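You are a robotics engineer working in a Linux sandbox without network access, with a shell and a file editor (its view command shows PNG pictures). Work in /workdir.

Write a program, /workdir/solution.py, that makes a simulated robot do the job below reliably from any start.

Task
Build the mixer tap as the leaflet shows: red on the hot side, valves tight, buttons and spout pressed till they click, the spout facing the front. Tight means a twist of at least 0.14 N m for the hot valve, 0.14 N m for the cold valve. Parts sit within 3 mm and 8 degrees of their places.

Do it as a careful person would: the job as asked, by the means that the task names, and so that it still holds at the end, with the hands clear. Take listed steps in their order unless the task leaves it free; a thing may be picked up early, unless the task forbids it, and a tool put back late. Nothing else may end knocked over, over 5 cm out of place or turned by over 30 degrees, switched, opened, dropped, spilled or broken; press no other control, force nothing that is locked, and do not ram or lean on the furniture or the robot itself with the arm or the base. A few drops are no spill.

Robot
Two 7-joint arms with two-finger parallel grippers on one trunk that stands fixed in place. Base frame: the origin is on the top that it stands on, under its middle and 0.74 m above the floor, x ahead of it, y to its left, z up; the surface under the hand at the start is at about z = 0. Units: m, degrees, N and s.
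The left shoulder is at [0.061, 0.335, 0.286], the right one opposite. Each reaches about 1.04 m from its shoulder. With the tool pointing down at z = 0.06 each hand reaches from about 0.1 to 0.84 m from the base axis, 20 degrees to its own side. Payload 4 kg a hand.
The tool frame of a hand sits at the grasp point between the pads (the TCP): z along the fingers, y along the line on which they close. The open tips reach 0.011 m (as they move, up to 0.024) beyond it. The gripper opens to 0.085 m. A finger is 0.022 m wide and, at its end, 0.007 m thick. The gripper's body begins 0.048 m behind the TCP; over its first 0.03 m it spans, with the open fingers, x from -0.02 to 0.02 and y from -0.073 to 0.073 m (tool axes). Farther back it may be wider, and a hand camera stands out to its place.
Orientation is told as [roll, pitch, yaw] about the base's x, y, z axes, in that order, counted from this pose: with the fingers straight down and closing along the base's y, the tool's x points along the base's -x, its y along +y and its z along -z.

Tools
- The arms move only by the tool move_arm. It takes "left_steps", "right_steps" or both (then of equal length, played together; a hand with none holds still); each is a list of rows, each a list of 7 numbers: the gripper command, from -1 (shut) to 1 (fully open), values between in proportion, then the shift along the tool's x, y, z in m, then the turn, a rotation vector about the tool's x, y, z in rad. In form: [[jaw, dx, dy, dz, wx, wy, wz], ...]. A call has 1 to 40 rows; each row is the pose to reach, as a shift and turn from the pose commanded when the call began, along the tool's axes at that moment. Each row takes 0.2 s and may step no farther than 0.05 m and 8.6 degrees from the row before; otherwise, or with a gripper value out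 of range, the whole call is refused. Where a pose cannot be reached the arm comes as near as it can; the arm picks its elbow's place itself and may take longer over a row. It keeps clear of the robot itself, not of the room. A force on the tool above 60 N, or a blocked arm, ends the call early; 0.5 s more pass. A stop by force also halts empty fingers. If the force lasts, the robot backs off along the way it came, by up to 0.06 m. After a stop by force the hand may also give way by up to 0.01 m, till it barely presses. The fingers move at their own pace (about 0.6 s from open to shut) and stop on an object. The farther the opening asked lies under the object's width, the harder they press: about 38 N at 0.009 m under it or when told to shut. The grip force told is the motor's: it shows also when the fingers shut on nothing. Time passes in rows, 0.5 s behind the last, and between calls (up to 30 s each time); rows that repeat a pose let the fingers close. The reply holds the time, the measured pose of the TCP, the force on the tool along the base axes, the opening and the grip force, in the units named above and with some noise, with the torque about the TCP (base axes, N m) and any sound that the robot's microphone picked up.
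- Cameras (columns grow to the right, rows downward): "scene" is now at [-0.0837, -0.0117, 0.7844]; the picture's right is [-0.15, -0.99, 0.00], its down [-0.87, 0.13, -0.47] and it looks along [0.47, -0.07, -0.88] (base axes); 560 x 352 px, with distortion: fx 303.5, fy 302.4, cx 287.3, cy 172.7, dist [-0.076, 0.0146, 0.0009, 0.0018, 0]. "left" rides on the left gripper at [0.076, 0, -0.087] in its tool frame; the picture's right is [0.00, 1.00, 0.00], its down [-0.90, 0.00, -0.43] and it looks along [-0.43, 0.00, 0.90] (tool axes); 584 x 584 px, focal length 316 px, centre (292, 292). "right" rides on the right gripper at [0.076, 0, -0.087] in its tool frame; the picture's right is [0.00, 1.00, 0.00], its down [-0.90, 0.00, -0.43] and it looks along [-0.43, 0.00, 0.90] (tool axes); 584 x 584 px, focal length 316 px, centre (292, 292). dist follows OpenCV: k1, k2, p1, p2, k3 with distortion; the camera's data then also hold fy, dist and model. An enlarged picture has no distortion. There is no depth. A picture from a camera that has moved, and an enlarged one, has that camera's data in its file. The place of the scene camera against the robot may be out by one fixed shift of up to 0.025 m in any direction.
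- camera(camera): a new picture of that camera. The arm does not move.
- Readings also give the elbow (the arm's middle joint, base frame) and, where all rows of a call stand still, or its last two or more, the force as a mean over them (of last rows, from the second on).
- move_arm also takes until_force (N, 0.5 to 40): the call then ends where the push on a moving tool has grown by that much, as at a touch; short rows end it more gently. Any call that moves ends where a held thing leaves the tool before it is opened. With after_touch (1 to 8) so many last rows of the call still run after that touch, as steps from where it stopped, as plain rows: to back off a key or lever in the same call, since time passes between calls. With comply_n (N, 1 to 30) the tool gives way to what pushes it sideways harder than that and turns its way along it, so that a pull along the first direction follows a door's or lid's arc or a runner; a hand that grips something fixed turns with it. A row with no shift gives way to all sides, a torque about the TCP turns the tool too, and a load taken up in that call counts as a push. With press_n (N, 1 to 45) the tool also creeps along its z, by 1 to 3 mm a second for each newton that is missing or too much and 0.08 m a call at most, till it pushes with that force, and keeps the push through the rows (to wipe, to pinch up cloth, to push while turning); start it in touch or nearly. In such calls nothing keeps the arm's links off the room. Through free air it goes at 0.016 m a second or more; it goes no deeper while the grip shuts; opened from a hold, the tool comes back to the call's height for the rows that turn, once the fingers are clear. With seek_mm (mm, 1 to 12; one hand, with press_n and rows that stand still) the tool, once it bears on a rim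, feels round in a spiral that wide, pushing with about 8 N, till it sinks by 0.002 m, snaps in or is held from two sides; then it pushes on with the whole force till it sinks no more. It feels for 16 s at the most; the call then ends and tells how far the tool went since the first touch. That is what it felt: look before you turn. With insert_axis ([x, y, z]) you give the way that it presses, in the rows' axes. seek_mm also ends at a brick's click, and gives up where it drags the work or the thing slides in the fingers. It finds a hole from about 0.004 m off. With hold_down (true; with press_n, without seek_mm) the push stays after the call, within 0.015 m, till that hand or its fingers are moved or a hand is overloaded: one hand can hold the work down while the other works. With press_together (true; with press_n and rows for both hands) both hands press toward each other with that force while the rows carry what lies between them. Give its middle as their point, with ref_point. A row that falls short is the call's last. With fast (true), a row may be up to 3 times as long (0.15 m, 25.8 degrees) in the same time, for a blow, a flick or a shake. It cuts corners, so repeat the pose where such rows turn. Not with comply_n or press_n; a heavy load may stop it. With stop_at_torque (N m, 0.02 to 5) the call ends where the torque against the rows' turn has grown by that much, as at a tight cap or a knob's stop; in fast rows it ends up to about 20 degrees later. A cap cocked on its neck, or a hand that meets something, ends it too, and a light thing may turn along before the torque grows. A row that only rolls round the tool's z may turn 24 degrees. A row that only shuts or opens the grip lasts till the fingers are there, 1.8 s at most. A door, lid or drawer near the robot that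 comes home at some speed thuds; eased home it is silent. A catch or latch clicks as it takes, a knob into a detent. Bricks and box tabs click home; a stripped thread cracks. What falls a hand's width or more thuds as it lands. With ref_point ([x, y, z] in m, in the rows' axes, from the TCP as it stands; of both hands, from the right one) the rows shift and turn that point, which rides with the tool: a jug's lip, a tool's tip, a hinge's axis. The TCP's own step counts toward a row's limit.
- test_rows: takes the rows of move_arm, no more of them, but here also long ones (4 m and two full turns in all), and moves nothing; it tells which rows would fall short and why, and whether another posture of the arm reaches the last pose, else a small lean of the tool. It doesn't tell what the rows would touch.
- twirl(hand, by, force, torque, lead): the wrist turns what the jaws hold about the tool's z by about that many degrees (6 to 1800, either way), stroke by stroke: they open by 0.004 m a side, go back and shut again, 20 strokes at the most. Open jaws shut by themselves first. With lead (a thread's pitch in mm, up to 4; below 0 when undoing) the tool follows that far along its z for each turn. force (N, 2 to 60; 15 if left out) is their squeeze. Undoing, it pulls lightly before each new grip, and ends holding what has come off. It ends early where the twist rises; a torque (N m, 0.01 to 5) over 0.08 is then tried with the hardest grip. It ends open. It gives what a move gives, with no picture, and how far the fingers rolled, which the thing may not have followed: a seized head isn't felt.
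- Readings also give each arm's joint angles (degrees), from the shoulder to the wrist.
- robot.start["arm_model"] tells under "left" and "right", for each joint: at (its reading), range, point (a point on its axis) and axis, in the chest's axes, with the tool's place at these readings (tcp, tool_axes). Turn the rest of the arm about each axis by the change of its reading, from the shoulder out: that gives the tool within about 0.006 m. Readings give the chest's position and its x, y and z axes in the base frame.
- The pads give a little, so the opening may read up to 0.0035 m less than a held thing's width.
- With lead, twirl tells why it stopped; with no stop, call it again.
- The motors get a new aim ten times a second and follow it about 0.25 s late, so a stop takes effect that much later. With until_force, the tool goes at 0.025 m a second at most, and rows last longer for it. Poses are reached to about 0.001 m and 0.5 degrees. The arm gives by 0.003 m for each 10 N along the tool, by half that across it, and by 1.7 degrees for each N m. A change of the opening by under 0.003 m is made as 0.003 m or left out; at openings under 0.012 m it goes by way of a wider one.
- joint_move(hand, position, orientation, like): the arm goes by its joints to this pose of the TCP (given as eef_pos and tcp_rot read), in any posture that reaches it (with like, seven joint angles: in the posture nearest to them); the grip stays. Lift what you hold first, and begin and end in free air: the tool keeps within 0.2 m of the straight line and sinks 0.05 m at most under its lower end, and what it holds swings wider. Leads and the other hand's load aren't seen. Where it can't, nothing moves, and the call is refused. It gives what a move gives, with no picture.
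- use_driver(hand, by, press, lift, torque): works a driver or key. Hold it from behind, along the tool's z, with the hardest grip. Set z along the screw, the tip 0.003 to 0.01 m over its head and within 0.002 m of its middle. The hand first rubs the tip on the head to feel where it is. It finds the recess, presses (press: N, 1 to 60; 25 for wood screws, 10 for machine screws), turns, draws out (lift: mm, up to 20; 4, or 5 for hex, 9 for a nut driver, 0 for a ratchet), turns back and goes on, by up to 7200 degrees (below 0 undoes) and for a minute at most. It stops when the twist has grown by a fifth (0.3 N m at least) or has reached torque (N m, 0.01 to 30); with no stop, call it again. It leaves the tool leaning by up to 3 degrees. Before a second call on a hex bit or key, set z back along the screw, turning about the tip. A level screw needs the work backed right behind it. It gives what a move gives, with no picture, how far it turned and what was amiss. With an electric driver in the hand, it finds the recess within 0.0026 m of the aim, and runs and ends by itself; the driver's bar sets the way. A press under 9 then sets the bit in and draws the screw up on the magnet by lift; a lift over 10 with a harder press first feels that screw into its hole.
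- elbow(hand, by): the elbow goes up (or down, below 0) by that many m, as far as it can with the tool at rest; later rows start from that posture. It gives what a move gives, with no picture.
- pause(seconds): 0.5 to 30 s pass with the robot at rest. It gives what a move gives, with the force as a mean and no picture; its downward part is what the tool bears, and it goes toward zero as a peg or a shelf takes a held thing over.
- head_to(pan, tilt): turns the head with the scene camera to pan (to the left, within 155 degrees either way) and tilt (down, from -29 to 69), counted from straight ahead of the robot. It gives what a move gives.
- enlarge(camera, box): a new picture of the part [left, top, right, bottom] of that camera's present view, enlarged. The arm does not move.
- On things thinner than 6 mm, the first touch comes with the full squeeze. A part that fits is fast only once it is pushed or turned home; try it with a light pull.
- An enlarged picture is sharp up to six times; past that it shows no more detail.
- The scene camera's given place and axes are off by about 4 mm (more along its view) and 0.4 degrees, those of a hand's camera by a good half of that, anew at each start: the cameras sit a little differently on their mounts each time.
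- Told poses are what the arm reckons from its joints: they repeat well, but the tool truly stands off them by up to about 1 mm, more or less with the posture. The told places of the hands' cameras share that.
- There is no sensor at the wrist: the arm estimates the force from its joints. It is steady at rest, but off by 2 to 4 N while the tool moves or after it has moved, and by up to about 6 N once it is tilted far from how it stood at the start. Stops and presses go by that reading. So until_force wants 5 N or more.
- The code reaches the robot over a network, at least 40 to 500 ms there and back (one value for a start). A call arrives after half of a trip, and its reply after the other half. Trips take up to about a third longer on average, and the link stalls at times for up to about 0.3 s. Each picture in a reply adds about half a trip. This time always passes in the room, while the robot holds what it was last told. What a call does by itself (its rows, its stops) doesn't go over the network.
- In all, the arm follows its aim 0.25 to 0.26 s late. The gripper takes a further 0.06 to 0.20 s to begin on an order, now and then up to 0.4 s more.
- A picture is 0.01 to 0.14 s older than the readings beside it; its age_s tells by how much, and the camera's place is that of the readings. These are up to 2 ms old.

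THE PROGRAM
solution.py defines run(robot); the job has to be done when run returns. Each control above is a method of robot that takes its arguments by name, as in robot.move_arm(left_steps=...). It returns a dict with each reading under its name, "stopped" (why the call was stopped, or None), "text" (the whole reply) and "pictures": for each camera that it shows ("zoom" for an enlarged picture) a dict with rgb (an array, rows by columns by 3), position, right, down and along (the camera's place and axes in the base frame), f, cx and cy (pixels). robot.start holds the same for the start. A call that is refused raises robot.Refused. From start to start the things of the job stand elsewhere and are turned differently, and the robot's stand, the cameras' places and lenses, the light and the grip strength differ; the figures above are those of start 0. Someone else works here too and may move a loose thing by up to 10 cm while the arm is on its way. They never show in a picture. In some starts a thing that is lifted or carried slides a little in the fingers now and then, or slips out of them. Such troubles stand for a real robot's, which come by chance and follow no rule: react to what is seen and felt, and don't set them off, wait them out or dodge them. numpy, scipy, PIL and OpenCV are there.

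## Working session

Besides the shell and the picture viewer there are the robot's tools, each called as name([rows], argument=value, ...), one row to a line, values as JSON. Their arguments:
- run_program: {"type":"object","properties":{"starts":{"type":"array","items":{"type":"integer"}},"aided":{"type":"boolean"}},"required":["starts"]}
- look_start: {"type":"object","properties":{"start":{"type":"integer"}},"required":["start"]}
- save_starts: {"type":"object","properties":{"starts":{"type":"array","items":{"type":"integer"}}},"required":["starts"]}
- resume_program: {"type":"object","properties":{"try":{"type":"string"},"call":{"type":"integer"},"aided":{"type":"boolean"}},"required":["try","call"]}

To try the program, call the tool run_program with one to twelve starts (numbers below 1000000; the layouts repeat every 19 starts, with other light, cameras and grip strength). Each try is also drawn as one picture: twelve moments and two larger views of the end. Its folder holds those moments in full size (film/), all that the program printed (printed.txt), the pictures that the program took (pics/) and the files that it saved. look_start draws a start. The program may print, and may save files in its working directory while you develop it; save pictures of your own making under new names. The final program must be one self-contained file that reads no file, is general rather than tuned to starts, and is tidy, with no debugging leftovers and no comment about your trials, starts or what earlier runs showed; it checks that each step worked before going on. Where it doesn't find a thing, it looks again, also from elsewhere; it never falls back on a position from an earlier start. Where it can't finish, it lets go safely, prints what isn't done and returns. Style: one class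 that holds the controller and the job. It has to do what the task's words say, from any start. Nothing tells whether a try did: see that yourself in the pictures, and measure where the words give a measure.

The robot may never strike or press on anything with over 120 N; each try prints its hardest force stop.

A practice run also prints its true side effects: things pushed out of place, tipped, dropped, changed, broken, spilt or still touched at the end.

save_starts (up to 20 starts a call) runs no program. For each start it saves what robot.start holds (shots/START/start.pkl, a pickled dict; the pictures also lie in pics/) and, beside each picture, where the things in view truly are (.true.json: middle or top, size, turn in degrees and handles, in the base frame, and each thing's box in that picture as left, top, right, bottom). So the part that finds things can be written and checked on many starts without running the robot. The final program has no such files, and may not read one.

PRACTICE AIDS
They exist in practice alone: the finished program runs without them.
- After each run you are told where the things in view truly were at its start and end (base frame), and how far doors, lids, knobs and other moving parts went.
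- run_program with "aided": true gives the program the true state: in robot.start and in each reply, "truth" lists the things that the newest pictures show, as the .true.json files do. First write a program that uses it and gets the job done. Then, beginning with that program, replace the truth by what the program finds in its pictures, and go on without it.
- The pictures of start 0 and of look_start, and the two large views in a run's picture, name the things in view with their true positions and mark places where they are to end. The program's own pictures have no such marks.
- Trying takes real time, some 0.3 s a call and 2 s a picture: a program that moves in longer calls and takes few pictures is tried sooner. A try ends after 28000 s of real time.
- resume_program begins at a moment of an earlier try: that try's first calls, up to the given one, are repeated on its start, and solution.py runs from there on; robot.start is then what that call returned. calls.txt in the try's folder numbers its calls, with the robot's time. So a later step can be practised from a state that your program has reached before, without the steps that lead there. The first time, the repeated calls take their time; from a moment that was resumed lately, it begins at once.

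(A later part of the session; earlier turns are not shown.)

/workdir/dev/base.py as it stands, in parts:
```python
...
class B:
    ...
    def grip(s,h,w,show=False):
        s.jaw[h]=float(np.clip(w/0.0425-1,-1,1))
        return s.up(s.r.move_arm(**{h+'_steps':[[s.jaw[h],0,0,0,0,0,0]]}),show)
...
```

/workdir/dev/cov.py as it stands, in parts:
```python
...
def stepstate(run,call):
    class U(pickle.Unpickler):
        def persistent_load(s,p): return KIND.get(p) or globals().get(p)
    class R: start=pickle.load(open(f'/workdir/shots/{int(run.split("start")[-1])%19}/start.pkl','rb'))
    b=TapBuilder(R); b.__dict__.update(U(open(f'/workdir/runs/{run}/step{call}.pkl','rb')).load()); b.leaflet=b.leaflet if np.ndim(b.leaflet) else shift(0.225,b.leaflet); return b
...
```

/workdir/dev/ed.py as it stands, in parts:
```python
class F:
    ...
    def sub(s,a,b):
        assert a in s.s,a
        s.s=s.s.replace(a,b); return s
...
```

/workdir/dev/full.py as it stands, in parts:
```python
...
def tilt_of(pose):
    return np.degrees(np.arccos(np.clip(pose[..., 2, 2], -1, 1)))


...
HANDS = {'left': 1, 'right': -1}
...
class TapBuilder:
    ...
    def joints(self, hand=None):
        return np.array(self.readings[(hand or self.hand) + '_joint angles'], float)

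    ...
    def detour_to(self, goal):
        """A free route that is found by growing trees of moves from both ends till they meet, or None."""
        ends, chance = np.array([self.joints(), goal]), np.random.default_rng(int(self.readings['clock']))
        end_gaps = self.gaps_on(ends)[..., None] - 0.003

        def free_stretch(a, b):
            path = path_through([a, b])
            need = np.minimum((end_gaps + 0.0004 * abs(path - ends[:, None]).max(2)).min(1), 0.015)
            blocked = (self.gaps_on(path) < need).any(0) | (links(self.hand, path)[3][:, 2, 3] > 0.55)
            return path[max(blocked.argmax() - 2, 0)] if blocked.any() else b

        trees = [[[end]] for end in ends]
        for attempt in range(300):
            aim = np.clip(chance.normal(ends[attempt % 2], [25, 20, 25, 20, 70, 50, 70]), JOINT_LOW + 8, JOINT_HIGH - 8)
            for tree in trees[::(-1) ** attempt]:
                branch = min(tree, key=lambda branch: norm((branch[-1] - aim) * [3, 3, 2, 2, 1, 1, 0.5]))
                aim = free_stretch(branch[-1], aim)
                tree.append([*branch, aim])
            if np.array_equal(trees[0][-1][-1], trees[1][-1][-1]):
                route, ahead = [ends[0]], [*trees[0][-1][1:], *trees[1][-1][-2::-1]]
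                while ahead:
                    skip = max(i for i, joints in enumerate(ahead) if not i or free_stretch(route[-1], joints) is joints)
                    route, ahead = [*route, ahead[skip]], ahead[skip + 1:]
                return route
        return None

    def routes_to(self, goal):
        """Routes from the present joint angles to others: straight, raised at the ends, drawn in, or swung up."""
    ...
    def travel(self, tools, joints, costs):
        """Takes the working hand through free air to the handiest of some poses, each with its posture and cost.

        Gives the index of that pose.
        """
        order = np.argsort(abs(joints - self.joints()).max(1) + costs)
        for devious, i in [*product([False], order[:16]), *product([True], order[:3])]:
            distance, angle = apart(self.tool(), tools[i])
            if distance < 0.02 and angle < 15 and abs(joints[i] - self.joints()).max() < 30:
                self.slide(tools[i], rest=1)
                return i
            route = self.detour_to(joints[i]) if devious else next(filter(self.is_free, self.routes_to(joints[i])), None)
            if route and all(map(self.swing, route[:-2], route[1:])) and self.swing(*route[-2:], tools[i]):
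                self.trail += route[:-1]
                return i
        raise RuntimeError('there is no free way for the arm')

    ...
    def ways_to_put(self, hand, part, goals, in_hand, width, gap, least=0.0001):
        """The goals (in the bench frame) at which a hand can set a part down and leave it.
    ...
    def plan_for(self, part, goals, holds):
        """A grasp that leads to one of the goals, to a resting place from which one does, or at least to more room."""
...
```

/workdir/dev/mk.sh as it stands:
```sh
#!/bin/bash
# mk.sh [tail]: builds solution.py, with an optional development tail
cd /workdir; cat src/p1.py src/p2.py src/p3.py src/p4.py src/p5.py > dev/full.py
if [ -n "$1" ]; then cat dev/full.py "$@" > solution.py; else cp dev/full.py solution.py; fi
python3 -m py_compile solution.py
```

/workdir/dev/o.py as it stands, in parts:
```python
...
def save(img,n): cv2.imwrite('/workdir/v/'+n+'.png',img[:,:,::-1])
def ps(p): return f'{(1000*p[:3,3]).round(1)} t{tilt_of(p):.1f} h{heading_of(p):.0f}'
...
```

```bash
cd /workdir/dev; cat > e1.py <<'EOF'
from ed import F
f=F('src/p4.py')
f.sub("""                    skip = max(i for i, joints in enumerate(ahead) if not i or free_stretch(route[-1], joints) is joints)
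""","""                    skip = max(i for i, node in enumerate(ahead) if not i or free_stretch(route[-1], node) is node)
""")
f.sub("""            route = self.detour_to(joints[i]) if devious else next(filter(self.is_free, self.routes_to(joints[i])), None)
""","""            routes = filter(self.is_free, self.routes_to(joints[i]))
            route = self.detour_to(joints[i]) if devious else next(routes, None)
""")
f.save()
EOF
python3 e1.py; cd ..; dev/mk.sh; awk 'length>120' dev/full.py; export OPENBLAS_NUM_THREADS=1; cat dev/cov.py; cat dev/o.py; cat dev/log.py; cat dev/t_drop.py dev/t_plan.py
```

```text
exec(open('/workdir/dev/o.py').read())
import collections
def stepstate(run,call):
    class U(pickle.Unpickler):
        def persistent_load(s,p): return KIND.get(p) or globals().get(p)
    class R: start=pickle.load(open(f'/workdir/shots/{int(run.split("start")[-1])%19}/start.pkl','rb'))
    b=TapBuilder(R); b.__dict__.update(U(open(f'/workdir/runs/{run}/step{call}.pkl','rb')).load()); b.leaflet=b.leaflet if np.ndim(b.leaflet) else shift(0.225,b.leaflet); return b
TILTS={'washer':[0],'valve':[72,90,108],'cover':[0,90,180],'handle':[0,180],'button':[0,90,180],'ring':[0,180],'spout':[90]}
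def cases(name,n,seed):
    rng=np.random.default_rng(seed); S=[]
    for s in (2,3,10,13,14,15):
        for f in glob.glob(f'/workdir/runs/020_start{s}/step*.pkl'):
            b=stepstate(f'020_start{s}',int(f.split('step')[-1][:-4])); st=[x for x in b.steps if not x.done][0]
            if st.kind.name==name and not st.part and any(p.kind is st.kind and not p.step for p in b.parts): S.append((f'020_start{s}',int(f.split('step')[-1][:-4])))
    S.sort()
    while n:
        b=stepstate(*S[rng.integers(len(S))]); st=[x for x in b.steps if not x.done][0]; b.lost_track=False; st.tries=1
        for h in HANDS: b.readings[h+'_joint angles']=b.rest_joints[h]
        p=b.part_for(st); k=p.kind; a=middle_of(k,p.pose); z=(b.bench@st.place)[:3,3]
        at=a+(z-a)*rng.uniform(0,0.8)+rng.normal(0,0.04,3); t=rng.choice(TILTS[name])
        P=shift(at[0],at[1],0.1)@turn('z',rng.uniform(0,360))@turn('y',t)@turn('z',rng.choice(k.spins) if name=='spout' else rng.uniform(0,360))@shift(*-k.shape.middle)
        h=moved(P,k.shape.hull); fl=b.floor(h)
        if np.ptp(fl)>0 or fl.max()>0.013: continue
        P=shift(z=fl.max()-h[:,2].min())@P
        if b.clearance('left',moved(P,k.shape.hull)+[0,0,0.0005],0,p)<0: continue
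        p.pose=P; p.views={'left':[]}; n-=1
        yield b,st,p,t
if __name__=='__main__':
  for name in sys.argv[2:]:
    C=collections.Counter(); T=[]
    for b,st,p,t in cases(name,int(sys.argv[1]),1):
        t0=time.time(); plan=b.plan_for(p,st.goals,p.kind.grips); T.append(time.time()-t0)
        r='none' if not plan else 'direct' if plan.goals is st.goals else f'via{tilt_of(plan.goals[0]):.0f}'
        C[int(t),r]+=1
        if not plan: print('   ',name,t,(1000*moved(inv(b.bench),middle_of(p.kind,p.pose))[0]).round())
    print(name,sorted(C.items()),'time mean %.1f max %.1f'%(np.mean(T),max(T)),flush=True)
# offline helpers
import sys, pickle, glob, json, time, os
sys.path.insert(0,'/workdir'); sys.path.insert(0,'/workdir/dev')
exec(''.join(open(f'/workdir/src/p{i}.py').read() for i in (1,2,3,4,5)))
from mont import mont
from tr import things as true_things
np.set_printoptions(precision=2, suppress=True, linewidth=200)
KIND={k.name:k for k in KINDS}
class Run:
    def __init__(s,d):
        s.d=d if d.startswith('/') else '/workdir/runs/'+d; s.log=pickle.load(open(s.d+'/log.pkl','rb')); s.files=sorted(glob.glob(s.d+'/pics/*_zoom.png'),key=lambda n:int(n.split('/')[-1].split('_')[0]))[-len(s.log['views']):]
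        s.start=int(s.d.split('start')[-1]); s.V=s.log['views']; assert len(s.files)==len(s.V),(len(s.files),len(s.V))
    def view(s,i):
        m=s.V[i]; return make_view(cv2.imread(s.files[i])[:,:,::-1].copy(),m['focal'],m['centre'],m['camera'],m['opening'])
    def searches(s): return [e for e in s.log['events'] if e[0]=='search']
    def mosaic(s,k=0):
        e=s.searches()[k]; i=e[1]; j=i
        while s.V[j-1]['name']=='scene' and s.V[j-1]['who']!='overview' and s.V[j-1]['focal']>500: j-=1
        return stitched([s.view(n) for n in range(j,i)]) if j<i else s.view(i-1)
    def builder(s,k=0):
        class R: start=pickle.load(open(f'/workdir/shots/{s.start%19}/start.pkl','rb'))
        b=TapBuilder(R); e=s.searches()[k]; b.bench,b.leaflet=e[2],(e[3] if np.ndim(e[3]) else shift(0.225,e[3]))
        b.parts=[Record(kind=KIND[n],pose=p,step=1,tint=None) for n,p in e[4]]; return b
def draw(view,shape,pose,img=None,col=(0,255,0),s=1):
    img=(cv2.resize(view.rgb[...,:3],None,fx=s,fy=s,interpolation=cv2.INTER_CUBIC) if s!=1 else view.rgb[...,:3].copy()) if img is None else img
    L=outline(shape,view,inv(view.camera)@pose)
    for (u,v),w in zip(L.pixel*s,L.weight): cv2.circle(img,(int(u*16-8),int(v*16-8)),12,col,-1,cv2.LINE_AA,4)
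    return img
def save(img,n): cv2.imwrite('/workdir/v/'+n+'.png',img[:,:,::-1])
def ps(p): return f'{(1000*p[:3,3]).round(1)} t{tilt_of(p):.1f} h{heading_of(p):.0f}'
def oldview(n,opening=None):
    d=json.load(open(n+'.json')); c=np.eye(4); c[:3]=np.c_[d['right'],d['down'],d['along'],d['position']]
    return make_view(cv2.imread(n+'.png')[:,:,::-1].copy(),d['f'],(d['cx'],d['cy']),c,opening)

def state(run,call):
    class U(pickle.Unpickler):
        def persistent_load(s,p): return KIND.get(p) or globals().get(p)
    class R: start=pickle.load(open(f'/workdir/shots/{int(run.split("start")[-1])%19}/start.pkl','rb'))
    b=TapBuilder(R); b.__dict__.update(U(open(f'/workdir/runs/{run}/state{call}.pkl','rb')).load()); b.leaflet=b.leaflet if np.ndim(b.leaflet) else shift(0.225,b.leaflet); return b


# ======== development logging ========
import pickle, time, json, traceback
np.set_printoptions(precision=1, suppress=True, linewidth=200)
LOG = {'views': [], 'events': [], 'truth': {}}
def _mm(p): return (1000 * np.asarray(p)).round(1)
def _pose(p): return f'{_mm(p[:3,3])} t{tilt_of(p):.1f} h{heading_of(p):.0f}'
_fit, _best_fit = fit, best_fit
LAST = {}
def best_fit(kind, views, guesses, rise, tip, *a, **k):
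    pose, seen = _best_fit(kind, views, guesses, rise, tip, *a, **k)
    if rise > 0.001:
        print(f'      look#{len(LOG["views"])-1}x{len(views)} {kind.name} seen {seen:.2f} {_pose(pose)}', DEV.err(kind, pose)); LOG['views'][-1]['found'] = (kind.name, pose, seen)
    return pose, seen
_captive_fit = captive_fit
def captive_fit(shape, kind, view, *a):
    pose, seen = _captive_fit(shape, kind, view, *a)
    print(f'      look#{len(LOG["views"])-1}c {kind.name} seen {seen:.2f} {_pose(pose)}', DEV.err(kind, pose)); LOG['views'][-1]['found'] = (kind.name, pose, seen)
    return pose, seen
def fit(shape, views, pose, spread, *a):
    r = _fit(shape, views, pose, spread, *a); LAST.setdefault('fits', []).append(r[1][0] if len(r[1]) == 1 else r[1]); return r
class Dev(TapBuilder):
    ncall = 0
    def say(self, *a): print(f'[{self.readings["clock"]:6.1f} c{self.ncall} cpu{time.process_time():.0f}]', *a)
    def err(self, kind, pose):
        T = [t for t in self.readings.get('truth', []) if kind.name in t['name'].split()[-1]]
        if not T: return ''
        m = middle_of(kind, pose); t = min(T, key=lambda t: norm(m - t['centre']))
        return f'| err {_mm(m - t["centre"])} true tilt {t["tilt"]} yaw {t["yaw"]}'
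    def call(self, control, **arguments):
        self.ncall += 1
        if self.ncall > CAP: raise SystemError('call cap')
        try: r = super().call(control, **arguments)
        except self.robot.Refused as e:
            self.ncall -= 1; self.say('REFUSED', control, e); raise
        for line in r['text'].splitlines():
            if line.startswith('heard') or line.startswith('fingers rolled'): self.say('   ', line[:100])
        if r['stopped'] and 'until_force' not in arguments: self.say('    stopped', control, r['stopped'][:90])
        return r
    def enlarged(self, camera, box):
        v = super().enlarged(camera, box)
        LOG['views'].append(dict(name=camera, focal=v.focal, centre=v.centre, camera=v.camera, opening=v.opening, call=self.ncall, bench=self.bench,
                                 tool=self.tool(), truth=self.readings.get('truth'), mount=self.mounts[camera],
                                 held=self.held and (self.held.part.kind.name, self.held.in_hand), who=traceback.extract_stack()[-3].name))
        return v
    def calibrate(self, hand):
        super().calibrate(hand); self.say('calibrated', hand, _pose(self.bench), 'mount', _mm(as_step(self.mounts[hand])), 'drift', _mm(self.drift[hand]), 'hot', self.hot_side)
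    def find_bench(self):
        LAST.clear(); r = super().find_bench(); self.say('bench', _pose(r[1]), 'leaflet', _pose(self.leaflet), 'seen', np.round(LAST['fits'][-1], 2).tolist()); return r
    def search(self, view, *bars):
        n = len(self.parts); LOG['events'].append(('search', len(LOG['views']), self.bench, self.leaflet, [(p.kind.name, p.pose) for p in self.parts]))
        super().search(view, *bars); self.say('search')
        for p in self.parts[n:]:
            e = self.err(p.kind, p.pose)
            if not QUIET: print('     ', p.kind.name, p.tint, _pose(p.pose), e)
    def locate(self, part, *a):
        LOG['events'].append(('locate', len(LOG['views']), part.kind.name, part.pose, bool(part.step)))
        super().locate(part, *a)
    def detour_to(self, goal):
        r = super().detour_to(goal); self.say('detour', r and np.round(r).tolist()); return r
    def grasp(self, part, pose, plan):
        grip = plan.grip; super().grasp(part, pose, plan); self.say('grasped', part.kind.name, self.hand, 'lean', round(180 - tilt_of(grip.tool)), 'cost', grip.cost, 'opening', self.opening(), 'tool', _pose(self.tool() @ DOWN))
    def check_hold(self):
        LAST.clear(); b = self.held.in_hand; n = len(LOG['views']); LOG['events'].append(('hold', n, self.held.part.kind.name, b, self.held.as_taken)); r = super().check_hold(); k = self.held.part.kind
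        d = inv(b) @ self.held.in_hand
        for m in LOG['views'][n:]: m['found'] = (k.name, self.tool() @ self.held.in_hand, 0)
        print(f'      hold#{len(LOG["views"])-1} moved {1000*r:.1f} seen {np.round(LAST["fits"],2).tolist()} d {_mm(middle_of(k,self.held.in_hand)-middle_of(k,b))} tilt {tilt_of(d):.1f} spin {heading_of(d):.1f}', self.err(k, self.tool() @ self.held.in_hand)); return r
    def check_place(self, step):
        LAST.clear(); g = super().check_place(step); print(f'      place#{len(LOG["views"])-1}', np.round(LAST.get('fits', []), 2).tolist(), _mm(g[:2, 3]))
        LOG['views'][-1]['place'] = (step.kind.name, self.bench @ step.axis); return g
    def gap_over(self, goal):
        g = super().gap_over(goal)
        if LAST.get('gap') != g: print(f'      gap {1000*g:.1f}', _mm((self.tool() @ self.held.in_hand - goal)[:2, 3]), self.readings[self.hand + '_ft_force'])
        LAST['gap'] = g; return g
    def feel(self, goal, force=TOUCH):
        r = super().feel(goal, force)
        print('        feel', 'TOUCH' if r else '', _mm((self.tool() - goal)[:3, 3]), round(apart(self.tool(), goal)[1], 1))
        return r
    def play(self, steps, *w, **o):
        a = self.tool(); r = super().play(steps, *w, **o)
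        if 'press_n' in o or 'stop_at_torque' in o: self.say('    ', {k: v for k, v in o.items() if k != 'insert_axis'}, 'went', _mm((self.tool() - a)[:3, 3]), round(apart(a, self.tool())[1], 1), self.readings[self.hand + '_moment'])
        return r
    def install(self, step):
        self.say('==', step.title); self.dump('step'); super().install(step)
        o = inv(self.bench @ step.place) @ shift(z=step.kind.travel) @ step.part.pose; self.say('   done', step.title, _pose(o))
    def set_down(self):
        self.say('set_down', len(self.held.goals), 'tilt', round(tilt_of(self.held.goals[0]))); super().set_down()
    def recover(self, *a, **k):
        self.dump('state'); super().recover(*a, **k)
    def work_through(self, steps):
        self.steps = steps; return super().work_through(steps)
    def dump(self, name):
        class P(pickle.Pickler):
            def persistent_id(s, o):
                if isinstance(o, Record) and hasattr(o, 'rests'): return o.name
                if isinstance(o, Record) and hasattr(o, 'rgb'): return 'view'
                if o is STANDING_SPOUT: return 'STANDING_SPOUT'
                if o is CAPPED_HANDLE: return 'CAPPED_HANDLE'
        d = {k: v for k, v in self.__dict__.items() if k not in ('robot', 'lenses', 'get_bearings')}; d['readings'] = {k: v for k, v in self.readings.items() if k != 'pictures'}
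        with open(f'{name}{self.ncall}.pkl', 'wb') as h: P(h).dump(d)
        if name == 'state': self.say('dump', traceback.format_exc().count('File'), ' < '.join(l.split(' in ')[-1] for l in traceback.format_exc().splitlines()[::-1] if 'File' in l))
    def job(self):
        if not RESUME: return self.build()
        KIND = {k.name: k for k in KINDS}
        class U(pickle.Unpickler):
            def persistent_load(s, p): return KIND.get(p) or globals().get(p)
        d = U(open('/workdir/runs/%s/step%d.pkl' % RESUME, 'rb')).load(); d['readings'].update(self.readings); self.__dict__.update(d)
        self.lenses = pickle.load(open('/workdir/runs/%s/lenses.pkl' % RESUME[0], 'rb'))
        for p in self.parts: p.views = {}; p.failures = 0
        for st, new in zip(self.steps, make_steps(self.hot_side)): st.place, st.goals = new.place, new.goals; st.captive = getattr(st, 'captive', new.captive)
        self.resumed()
    def resumed(self):
        global make_steps
        self.get_bearings = lambda: None; steps = self.steps; make_steps = lambda side: steps; self.build()
RESUME = None
CAP = 1400
QUIET = True
class Tee:
    def __init__(self, out): self.out, self.lines, self.line = out, [], ''
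    def flush(self): pass
    def write(self, text):
        self.lines.append(text); self.line += text
        if self.line.endswith('\n'):
            if self.line[0] not in '[ ' or self.line.endswith('] end\n'): self.out.write(self.line)
            self.line = ''
def run(robot):
    global DEV
    import sys; sys.stdout = Tee(sys.stdout)
    if RESUME: robot.start.setdefault('pictures', {})
    DEV = Dev(robot)
    try: DEV.job()
    except SystemError as e: print(e)
    finally:
        pickle.dump(DEV.lenses, open('lenses.pkl', 'wb')); DEV.say('end'); open('log.txt', 'w').write(''.join(sys.stdout.lines)); sys.stdout = sys.stdout.out; pickle.dump(LOG, open('log.pkl', 'wb'))

# ---- deliberate drops, for practice only: PLAN[start] = [(step title, fraction of the way, height, tilt), ...]
import glob
def which_start(robot):
    for s in range(19):
        d = pickle.load(open(f'/workdir/shots/{s}/start.pkl', 'rb'))
        if np.allclose(d['left_eef_pos'], robot.start['left_eef_pos'], atol=2e-3) and np.allclose(d['right_eef_pos'], robot.start['right_eef_pos'], atol=2e-3): return s
_insert = Dev.insert
def insert(self, step):
    if not hasattr(self, 'drops'): self.drops = {d[0]: d[1:] for d in PLAN.get(which_start(self.robot), [])}
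    if step.title not in self.drops: return _insert(self, step)
    share, height, tilt = self.drops.pop(step.title)
    part = self.held.part; now = self.tool() @ self.held.in_hand; mid = middle_of(part.kind, now)
    at = mid + share * ((self.bench @ step.place)[:3, 3] - mid); at[2] = height
    tools = np.array([shift(*at) @ turn('z', a) @ turn('y', t) @ turn('z', b) @ shift(*-mid) @ self.tool() for a in range(0, 360, 45) for b in range(0, 360, 45) for t in (tilt, 0.7 * tilt)])
    self.reach(tools, np.tile([0, 100], 64))
    print(f'DROP {step.title} at {_mm(middle_of(part.kind, self.tool() @ self.held.in_hand) - self.bench[:3, 3])} tilt {tilt_of(self.tool() @ self.held.in_hand):.0f}')
    part.pose = self.tool() @ self.held.in_hand
    self.slipped, self.held, self.lost_track = part, None, True
    self.set_jaws(min(self.opening() + 0.02, FULLY_OPEN))
    raise RuntimeError('it was dropped on purpose')
Dev.insert = insert
PLAN = {4: [('hot washer', .5, .13, 40), ('cold cover', .5, .15, 50), ('hot button', .5, .14, 70)],
        5: [('cold valve', .4, .15, 20), ('hot handle', .5, .15, 80), ('ring', .5, .15, 85)],
        6: [('cold washer', .85, .14, 10), ('hot cover', .8, .17, 20), ('spout', .1, .14, 0)],
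        7: [('hot valve', .7, .16, 10), ('cold handle', .8, .17, 30), ('cold button', .8, .16, 10)],
        17: [('hot washer', .2, .1, 80), ('cold button', .3, .1, 90), ('ring', .7, .16, 20)],
        18: [('cold valve', .2, .12, 60), ('cold handle', .2, .1, 90), ('hot button', .6, .15, 20)]}
```

```bash
cd /workdir; export OPENBLAS_NUM_THREADS=1; cat dev/t1.py; time python3 dev/t1.py 2>&1 | tail -30
```

```text
exec(open('/workdir/dev/o.py').read())
OY={0:-.01,1:-.01,2:.09,3:.09,4:-.01,5:.04,6:.04,7:.09,8:.09,9:-.06,10:-.01,11:.04,12:-.06,13:.04,14:.04,15:.09,16:-.01,17:.04,18:-.01}
for d in sorted(glob.glob('/workdir/shots/*/start.pkl'),key=lambda d:int(d.split('/')[-2])):
    s=int(d.split('/')[-2])
    class R:
        start=pickle.load(open(d,'rb'))
        class Refused(Exception): pass
    b=TapBuilder(R); log=[]
    def call(control,hand,position,orientation,like):
        q0=b.joints(hand); P=links(hand,np.linspace(q0,like,20)); w=0.595-abs(P[1][:,1,3]-OY[s%19])
        log.append(f'{hand[0]} sweep {abs(q0-like).max():.0f} wall {w[0]*1000:.0f}/{w.min()*1000:.0f}/{w[-1]*1000:.0f} z {P[3][:,2,3].min():.2f}')
        b.readings={**b.readings,hand+'_joint angles':like,hand+'_eef_pos':position,hand+'_tcp_rot':orientation}; return {'stopped':None}
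    b.call=call
    try: b.park(*HANDS)
    except RuntimeError as e: log.append(str(e))
    print(s,log)
1 ['l sweep 42 wall 293/254/254 z 0.32', 'r sweep 104 wall 499/390/390 z 0.32', 'r sweep 104 wall 390/206/206 z 0.36']
2 ['l sweep 59 wall 333/333/354 z 0.30', 'r sweep 44 wall 186/173/174 z 0.32']
3 ['l sweep 8 wall 237/237/264 z 0.29', 'l sweep 53 wall 264/252/286 z 0.34', 'r sweep 57 wall 99/99/174 z 0.26']
4 ['l sweep 48 wall 339/254/254 z 0.36', 'r sweep 104 wall 494/387/387 z 0.32', 'r sweep 104 wall 387/206/206 z 0.36']
5 ['l sweep 50 wall 300/300/304 z 0.29', 'r sweep 55 wall 81/80/166 z 0.34', 'r sweep 19 wall 166/156/156 z 0.36']
6 ['l sweep 52 wall 301/301/304 z 0.31', 'r sweep 31 wall 121/121/169 z 0.26', 'r sweep 67 wall 169/126/156 z 0.36']
7 ['l sweep 9 wall 236/236/265 z 0.35', 'l sweep 57 wall 265/257/286 z 0.36', 'r sweep 47 wall 161/161/174 z 0.26']
8 ['l sweep 55 wall 351/351/354 z 0.31', 'r sweep 56 wall 105/105/174 z 0.27']
9 ['l sweep 45 wall 322/203/204 z 0.30', 'r sweep 12 wall 381/355/355 z 0.33', 'r sweep 59 wall 355/314/314 z 0.37', 'r sweep 59 wall 314/284/284 z 0.37', 'r sweep 59 wall 284/268/268 z 0.39', 'r sweep 59 wall 268/265/266 z 0.42', 'r sweep 19 wall 266/256/256 z 0.36']
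10 ['l sweep 43 wall 291/254/254 z 0.36', 'r sweep 108 wall 529/383/383 z 0.35', 'r sweep 108 wall 383/206/206 z 0.36']
11 ['l sweep 49 wall 263/263/304 z 0.27', 'r sweep 50 wall 194/194/224 z 0.33']
12 ['l sweep 38 wall 294/204/204 z 0.36', 'r sweep 47 wall 79/79/391 z 0.31']
13 ['l sweep 45 wall 311/302/304 z 0.31', 'r sweep 47 wall 208/208/224 z 0.30']
14 ['l sweep 53 wall 303/302/304 z 0.33', 'r sweep 18 wall 124/124/161 z 0.31', 'r sweep 66 wall 161/124/156 z 0.36']
15 ['l sweep 55 wall 344/344/354 z 0.32', 'r sweep 51 wall 147/147/174 z 0.35']
16 ['l sweep 43 wall 289/254/254 z 0.36', 'r sweep 50 wall 110/110/341 z 0.36']
17 ['l sweep 41 wall 342/304/304 z 0.33', 'r sweep 19 wall 122/122/158 z 0.33', 'r sweep 68 wall 158/125/156 z 0.36']
18 ['l sweep 45 wall 342/254/254 z 0.36', 'r sweep 47 wall 92/92/341 z 0.35']
38 ['l sweep 44 wall 278/253/254 z 0.27', 'r sweep 51 wall 99/99/341 z 0.34']
50 ['l sweep 47 wall 355/203/204 z 0.28', 'r sweep 57 wall 358/320/320 z 0.34', 'r sweep 57 wall 320/287/287 z 0.33', 'r sweep 57 wall 287/264/264 z 0.33', 'r sweep 57 wall 264/256/256 z 0.34']
54 ['l sweep 45 wall 326/254/254 z 0.36', 'r sweep 54 wall 82/82/206 z 0.29']
56 ['l sweep 48 wall 315/253/254 z 0.30', 'r sweep 45 wall 85/85/341 z 0.34']
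69 ['l sweep 58 wall 380/203/204 z 0.29', 'r sweep 58 wall 365/321/321 z 0.35', 'r sweep 58 wall 321/285/285 z 0.35', 'r sweep 58 wall 285/264/264 z 0.35', 'r sweep 58 wall 264/260/261 z 0.38', 'r sweep 9 wall 261/256/256 z 0.36']
73 ['l sweep 42 wall 302/254/254 z 0.36', 'r sweep 15 wall 335/335/387 z 0.28', 'r sweep 58 wall 387/287/287 z 0.25', 'r sweep 58 wall 287/216/216 z 0.25', 'r sweep 58 wall 216/190/190 z 0.28', 'r sweep 58 wall 190/190/206 z 0.32']
75 ['l sweep 46 wall 363/254/254 z 0.36', 'r sweep 61 wall 118/118/206 z 0.34']
88 ['l sweep 49 wall 355/204/204 z 0.36', 'r sweep 16 wall 400/400/459 z 0.35', 'r sweep 59 wall 459/381/381 z 0.30', 'r sweep 59 wall 381/304/304 z 0.29', 'r sweep 59 wall 304/259/259 z 0.29', 'r sweep 59 wall 259/252/256 z 0.32']
92 ['l sweep 44 wall 339/254/254 z 0.36', 'r sweep 15 wall 357/357/415 z 0.27', 'r sweep 59 wall 415/313/313 z 0.24', 'r sweep 59 wall 313/232/232 z 0.24', 'r sweep 59 wall 232/196/196 z 0.27', 'r sweep 59 wall 196/194/206 z 0.32']
94 ['l sweep 42 wall 290/253/254 z 0.27', 'r sweep 11 wall 375/375/412 z 0.28', 'r sweep 63 wall 412/354/354 z 0.28', 'r sweep 63 wall 354/309/309 z 0.28', 'r sweep 63 wall 309/282/282 z 0.30', 'r sweep 63 wall 282/274/274 z 0.33']
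107 ['l sweep 41 wall 309/204/204 z 0.36', 'r sweep 10 wall 299/280/280 z 0.27', 'r sweep 57 wall 280/243/243 z 0.32', 'r sweep 57 wall 243/230/230 z 0.34', 'r sweep 57 wall 230/230/239 z 0.39', 'r sweep 57 wall 239/239/266 z 0.43', 'r sweep 19 wall 266/256/256 z 0.36']
111 ['l sweep 43 wall 292/254/254 z 0.34', 'r sweep 104 wall 499/391/391 z 0.30', 'r sweep 104 wall 391/206/206 z 0.35']
real	0m1.264s
user	0m1.011s
sys	0m0.115s
```

```bash
cd /workdir; export OPENBLAS_NUM_THREADS=1; sed -i "s/'washer':\[0\]/'washer':[0,90]/" dev/cov.py; (time python3 dev/cov.py 24 button washer ring) > /tmp/c1.txt 2>&1 & (time python3 dev/cov.py 20 handle cover valve spout) > /tmp/c2.txt 2>&1; wait; cat /tmp/c1.txt /tmp/c2.txt
```

```text
Still running in the background as job /tmp/bash_jobs.1000/566a127a4c8f (pid 10185).
```

```bash
cat /tmp/c1.txt /tmp/c2.txt
```

```text
button [((0, 'direct'), 9), ((90, 'direct'), 5), ((90, 'via35'), 1), ((180, 'via180'), 5), ((180, 'via90'), 4)] time mean 5.5 max 23.6
    washer 90 [ -13. -131.   29.]
    washer 90 [  23. -140.   29.]
    washer 90 [-61. -69.  29.]
    washer 90 [ -31. -144.   29.]
    washer 90 [ -16. -136.   29.]
    washer 90 [   8. -197.   29.]
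    washer 90 [  19. -200.   29.]
washer [((0, 'direct'), 8), ((90, 'none'), 7), ((90, 'via45'), 9)] time mean 7.0 max 22.3
ring [((0, 'direct'), 12), ((180, 'via180'), 3), ((180, 'via65'), 9)] time mean 14.0 max 56.3

real	10m37.143s
user	10m32.522s
sys	0m0.427s
handle [((0, 'direct'), 7), ((180, 'via180'), 3), ((180, 'via65'), 2), ((180, 'via75'), 8)] time mean 12.0 max 38.9
cover [((0, 'direct'), 7), ((90, 'direct'), 4), ((180, 'via90'), 9)] time mean 6.3 max 19.1
valve [((72, 'direct'), 9), ((90, 'direct'), 4), ((108, 'direct'), 3), ((108, 'via108'), 1), ((108, 'via90'), 3)] time mean 1.6 max 10.2
    spout 90 [113.  53.  25.]
    spout 90 [111.  60.  25.]
spout [((90, 'direct'), 18), ((90, 'none'), 2)] time mean 0.3 max 0.5

real	6m48.100s
user	6m43.574s
sys	0m1.148s
```

```bash
cd /workdir; ls runs/023_start35 runs/023_start7 runs/023_start17 | head -150; grep -n "cover" runs/023_start35/log.txt | head -60
```

```text
runs/023_start17:
calls.txt
film
film.png
lenses.pkl
log.pkl
log.txt
pics
printed.txt
solution.py
state350.pkl
state381.pkl
state382.pkl
state435.pkl
state469.pkl
state477.pkl
state506.pkl
state507.pkl
state541.pkl
state583.pkl
state61.pkl
state612.pkl
state613.pkl
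state641.pkl
state649.pkl
step100.pkl
step123.pkl
step155.pkl
step188.pkl
step216.pkl
step242.pkl
step270.pkl
step293.pkl
step336.pkl
step34.pkl
step352.pkl
step382.pkl
step388.pkl
step435.pkl
step469.pkl
step477.pkl
step507.pkl
step513.pkl
step541.pkl
step583.pkl
step613.pkl
step619.pkl
step63.pkl
step641.pkl

runs/023_start35:
calls.txt
film
film.png
lenses.pkl
log.pkl
log.txt
pics
printed.txt
solution.py
state259.pkl
state260.pkl
state286.pkl
state287.pkl
state315.pkl
state371.pkl
state372.pkl
state423.pkl
state440.pkl
state470.pkl
state530.pkl
state539.pkl
state577.pkl
state579.pkl
step135.pkl
step168.pkl
step208.pkl
step260.pkl
step266.pkl
step287.pkl
step293.pkl
step317.pkl
step37.pkl
step372.pkl
step378.pkl
step423.pkl
step442.pkl
step470.pkl
step530.pkl
step539.pkl
step73.pkl
step96.pkl

runs/023_start7:
calls.txt
film
film.png
lenses.pkl
log.pkl
log.txt
pics
printed.txt
solution.py
state138.pkl
state264.pkl
state314.pkl
state386.pkl
state449.pkl
state458.pkl
state463.pkl
state524.pkl
state533.pkl
state536.pkl
state597.pkl
state606.pkl
state609.pkl
state670.pkl
state679.pkl
step124.pkl
step140.pkl
step201.pkl
step223.pkl
step251.pkl
step266.pkl
step304.pkl
step314.pkl
step34.pkl
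step349.pkl
step371.pkl
step388.pkl
step449.pkl
step458.pkl
step463.pkl
step524.pkl
step533.pkl
step536.pkl
step597.pkl
step606.pkl
step609.pkl
step670.pkl
step70.pkl
step93.pkl
98:[ 477.0 c168 cpu17] == hot cover
99:      look#50x1 cover seen 0.26 [512.8 311.    7.5] t0.0 h0 | err [0.8 4.  8. ] true tilt 90 yaw -96.0
100:      look#51x1 cover seen 0.49 [488.8 308.9  21.3] t89.1 h-5 | err [ 0.2 -0.3 -1.3] true tilt 90 yaw -96.0
101:      look#52x1 cover seen 0.70 [489.4 308.3  23.2] t89.2 h-6 | err [ 0.8 -1.   0.5] true tilt 90 yaw -96.0
102:      look#52x2 cover seen 0.69 [489.1 308.5  23.1] t89.5 h-6 | err [ 0.5 -0.8  0.2] true tilt 90 yaw -96.0
106:[ 503.4 c183 cpu20] grasped cover left lean 80 cost 120.0 opening 0.0465 tool [518.9 302.6  34.7] t17.4 h176
122:      look#58x1 cover seen 0.67 [265.6  67.   47.4] t0.0 h0 | err [ 0.6 -0.  -1.1] true tilt 0 yaw 108.0
123:[ 546.3 c208 cpu21]    done hot cover [ 0.2  1.4 -0.8] t0.0 h0
124:[ 546.3 c208 cpu21] == cold cover
125:      look#59x1 cover seen 0.54 [ 165.  -296.1   23.6] t90.3 h-173 | err [-0.4 -0.8  0.5] true tilt 90 yaw -83.0
126:      look#60x1 cover seen 0.57 [ 166.2 -295.5   23.5] t90.3 h-173 | err [ 0.9 -0.3  0.4] true tilt 90 yaw -83.0
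127:      look#61x1 cover seen 0.64 [ 165.3 -296.6   23. ] t90.9 h-173 | err [ 0.  -1.5 -0.4] true tilt 90 yaw -83.0
128:      look#61x2 cover seen 0.67 [ 166.2 -296.1   23.2] t90.3 h-173 | err [ 0.9 -0.7  0.1] true tilt 90 yaw -83.0
132:[ 611.6 c226 cpu42] grasped cover left lean 135 cost 135.0 opening 0.0469 tool [ 146.7 -297.1   31.1] t46.7 h-180
140:      look#64x1 cover seen 0.58 [299.  436.2  21. ] t85.4 h178 | err [ 1.6 -0.9 -0.1] true tilt 90 yaw 88.0
141:      look#65x1 cover seen 0.59 [297.7 436.5  21.6] t89.3 h178 | err [ 0.3 -0.7 -1.1] true tilt 90 yaw 88.0
142:      look#66x1 cover seen 0.62 [297.6 436.6  22.8] t89.3 h178 | err [ 0.1 -0.5  0.1] true tilt 90 yaw 88.0
143:      look#66x2 cover seen 0.60 [296.7 435.9  23.7] t89.3 h178 | err [-0.7 -1.2  1. ] true tilt 90 yaw 88.0
144:      look#67x1 cover seen 0.63 [297.1 436.4  22.5] t89.3 h178 | err [-0.3 -0.8 -0.2] true tilt 90 yaw 88.0
145:      look#67x3 cover seen 0.59 [297.1 436.1  23. ] t89.3 h177 | err [-0.4 -1.   0.3] true tilt 90 yaw 88.0
149:[ 673.8 c256 cpu48] grasped cover right lean 80 cost 145.0 opening 0.0469 tool [265.7 429.   37.7] t31.3 h-5
152:cold cover: there is no free way for the arm
155:[ 689.8 c260 cpu55] == cold cover
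156:cold cover: there is no free way for the arm
161:[ 711.1 c266 cpu63] == cold cover
162:      look#69x1 cover seen 0.51 [298.3 432.9  22.5] t90.3 h176 | err [ 0.8 -0.8 -0.6] true tilt 90 yaw 87.0
163:      look#70x1 cover seen 0.53 [297.2 434.8  20.6] t87.6 h178 | err [-0.2  0.5 -1.4] true tilt 90 yaw 87.0
164:      look#71x1 cover seen 0.59 [297.7 433.1  23.1] t89.3 h177 | err [ 0.2 -0.6  0.4] true tilt 90 yaw 87.0
165:      look#71x2 cover seen 0.59 [297.6 433.1  23.3] t89.4 h177 | err [ 0.1 -0.6  0.5] true tilt 90 yaw 87.0
169:[ 751.1 c283 cpu69] grasped cover right lean 80 cost 145.0 opening 0.0469 tool [265.6 426.1  37.8] t31.9 h-6
172:cold cover: there is no free way for the arm
175:[ 768.6 c287 cpu77] == cold cover
176:cold cover: there is no free way for the arm
181:[ 788.3 c293 cpu83] == cold cover
182:      look#73x1 cover seen 0.53 [298.1 430.7  21.9] t89.9 h176 | err [ 0.7 -0.8 -1.1] true tilt 90 yaw 86.0
183:      look#74x1 cover seen 0.53 [297.4 432.5  20.2] t87.4 h177 | err [-0.1  0.5 -1.8] true tilt 90 yaw 86.0
184:      look#75x1 cover seen 0.68 [297.9 430.6  22.9] t90.7 h177 | err [ 0.4 -1.3 -0.4] true tilt 90 yaw 86.0
185:      look#75x2 cover seen 0.67 [298.3 430.5  23.3] t90.7 h176 | err [ 0.9 -1.  -0. ] true tilt 90 yaw 86.0
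189:[ 840.3 c309 cpu98] grasped cover left lean 115 cost 135.0 opening 0.0458 tool [274.8 432.   33.6] t24.2 h176
195:cold cover: it slipped out of the fingers
197:[ 851.3 c317 cpu98] == cold cover
206:      look#98x1 cover seen 0.46 [257.5 427.4  22.9] t91.0 h176 | err [ 1.  -0.  -0.5] true tilt 90 yaw 87.0
207:      look#99x1 cover seen 0.63 [257.  427.   23.3] t90.3 h176 | err [ 0.5 -0.3  0.2] true tilt 90 yaw 87.0
208:      look#99x2 cover seen 0.62 [257.4 427.1  23.5] t90.6 h176 | err [ 1.  -0.4  0.3] true tilt 90 yaw 87.0
212:[ 952.6 c368 cpu129] grasped cover left lean 125 cost 135.0 opening 0.0469 tool [236.7 430.3  32.8] t37.1 h171
216:cold cover: there is no free way for the arm
219:[ 966.4 c372 cpu133] == cold cover
220:cold cover: it cannot be set down as it is held
225:[ 979.6 c378 cpu133] == cold cover
226:      look#101x1 cover seen 0.66 [257.8 425.4  23.3] t90.0 h176 | err [ 1.4 -0.8  0.3] true tilt 90 yaw 86.0
227:      look#102x1 cover seen 0.59 [256.7 424.9  22.7] t89.9 h176 | err [ 0.3 -1.4 -0.3] true tilt 90 yaw 86.0
228:      look#102x2 cover seen 0.53 [257.1 425.3  22.8] t89.9 h176 | err [ 0.6 -1.1 -0.2] true tilt 90 yaw 86.0
232:[1005.9 c388 cpu144] grasped cover left lean 135 cost 135.0 opening 0.0458 tool [237.3 426.9  30.7] t45.0 h176
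240:      look#105x1 cover seen 0.67 [297.6 429.6  22.4] t90.0 h-179 | err [ 0.1 -0.7 -0.6] true tilt 90 yaw 90.0
241:      look#106x1 cover seen 0.54 [296.8 430.6  20.8] t89.0 h-179 | err [-0.7  0.3 -1.8] true tilt 90 yaw 90.0
242:      look#107x1 cover seen 0.65 [297.7 429.5  22.7] t90.3 h-179 | err [ 0.2 -1.  -0.4] true tilt 90 yaw 90.0
243:      look#107x2 cover seen 0.64 [298.  429.5  22.9] t90.1 h-179 | err [ 0.5 -0.8 -0.1] true tilt 90 yaw 90.0
247:[1077.4 c413 cpu163] grasped cover left lean 115 cost 135.0 opening 0.0458 tool [274.  429.5  33.5] t25.0 h-179
255:cold cover: it does not come to lie so that it can be fitted
257:[1098.2 c423 cpu163] == cold cover
```

```bash
cd /workdir; export OPENBLAS_NUM_THREADS=1; cat > dev/a4.py <<'EOF'
import sys; sys.argv=sys.argv[:1]; __name__='x'
exec(open('/workdir/dev/cov.py').read())
b=stepstate('023_start35',208); st=[x for x in b.steps if not x.done][0]; print(st.title, ps(b.bench))
for h in HANDS: b.readings[h+'_joint angles']=b.rest_joints[h]
p=[p for p in b.parts if p.kind is st.kind and not p.step][0]; print(ps(p.pose)); p.views={'right':[]}
for i in range(3):
    t=time.time(); plan=b.plan_for(p,st.goals,p.kind.grips); 
    print(time.time()-t, plan.hand, round(180-tilt_of(plan.grip.tool)), plan.cost, plan.goals is st.goals, len(plan.goals))
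    if plan.goals is st.goals: break
    ends,hovers,joints,strain=b.ways_to_put(plan.hand,p,plan.goals,inv(plan.grip.tool),plan.grip.width,0.009)
    for e,s in list(zip(ends,strain))[:20]: print('   ',ps(e),round(s))
    p.pose=ends[strain.argmin()]
EOF
python3 dev/a4.py
```

```text
cold cover [265.6 -10.5   0.3] t0.0 h0
[ 165.  -292.7   26.6] t90.1 h-171
9.965218305587769 left 135 258.05591731073474 False 24
    [298.1 429.6  24.5] t90.0 h-180 0
    [298.1 429.6  24.5] t90.0 h-180 6
    [298.1 429.6  24.5] t90.0 h-180 6
    [298.1 429.6  24.5] t90.0 h-180 13
    [298.1 429.6  24.5] t90.0 h-180 22
0.676497220993042 right 80 282.66302422224 True 24
```

```bash
cd /workdir; cp -r src src_bak22; dev/mk.sh dev/log.py dev/t_plan.py dev/t_drop.py
```

```text
(no output)
```

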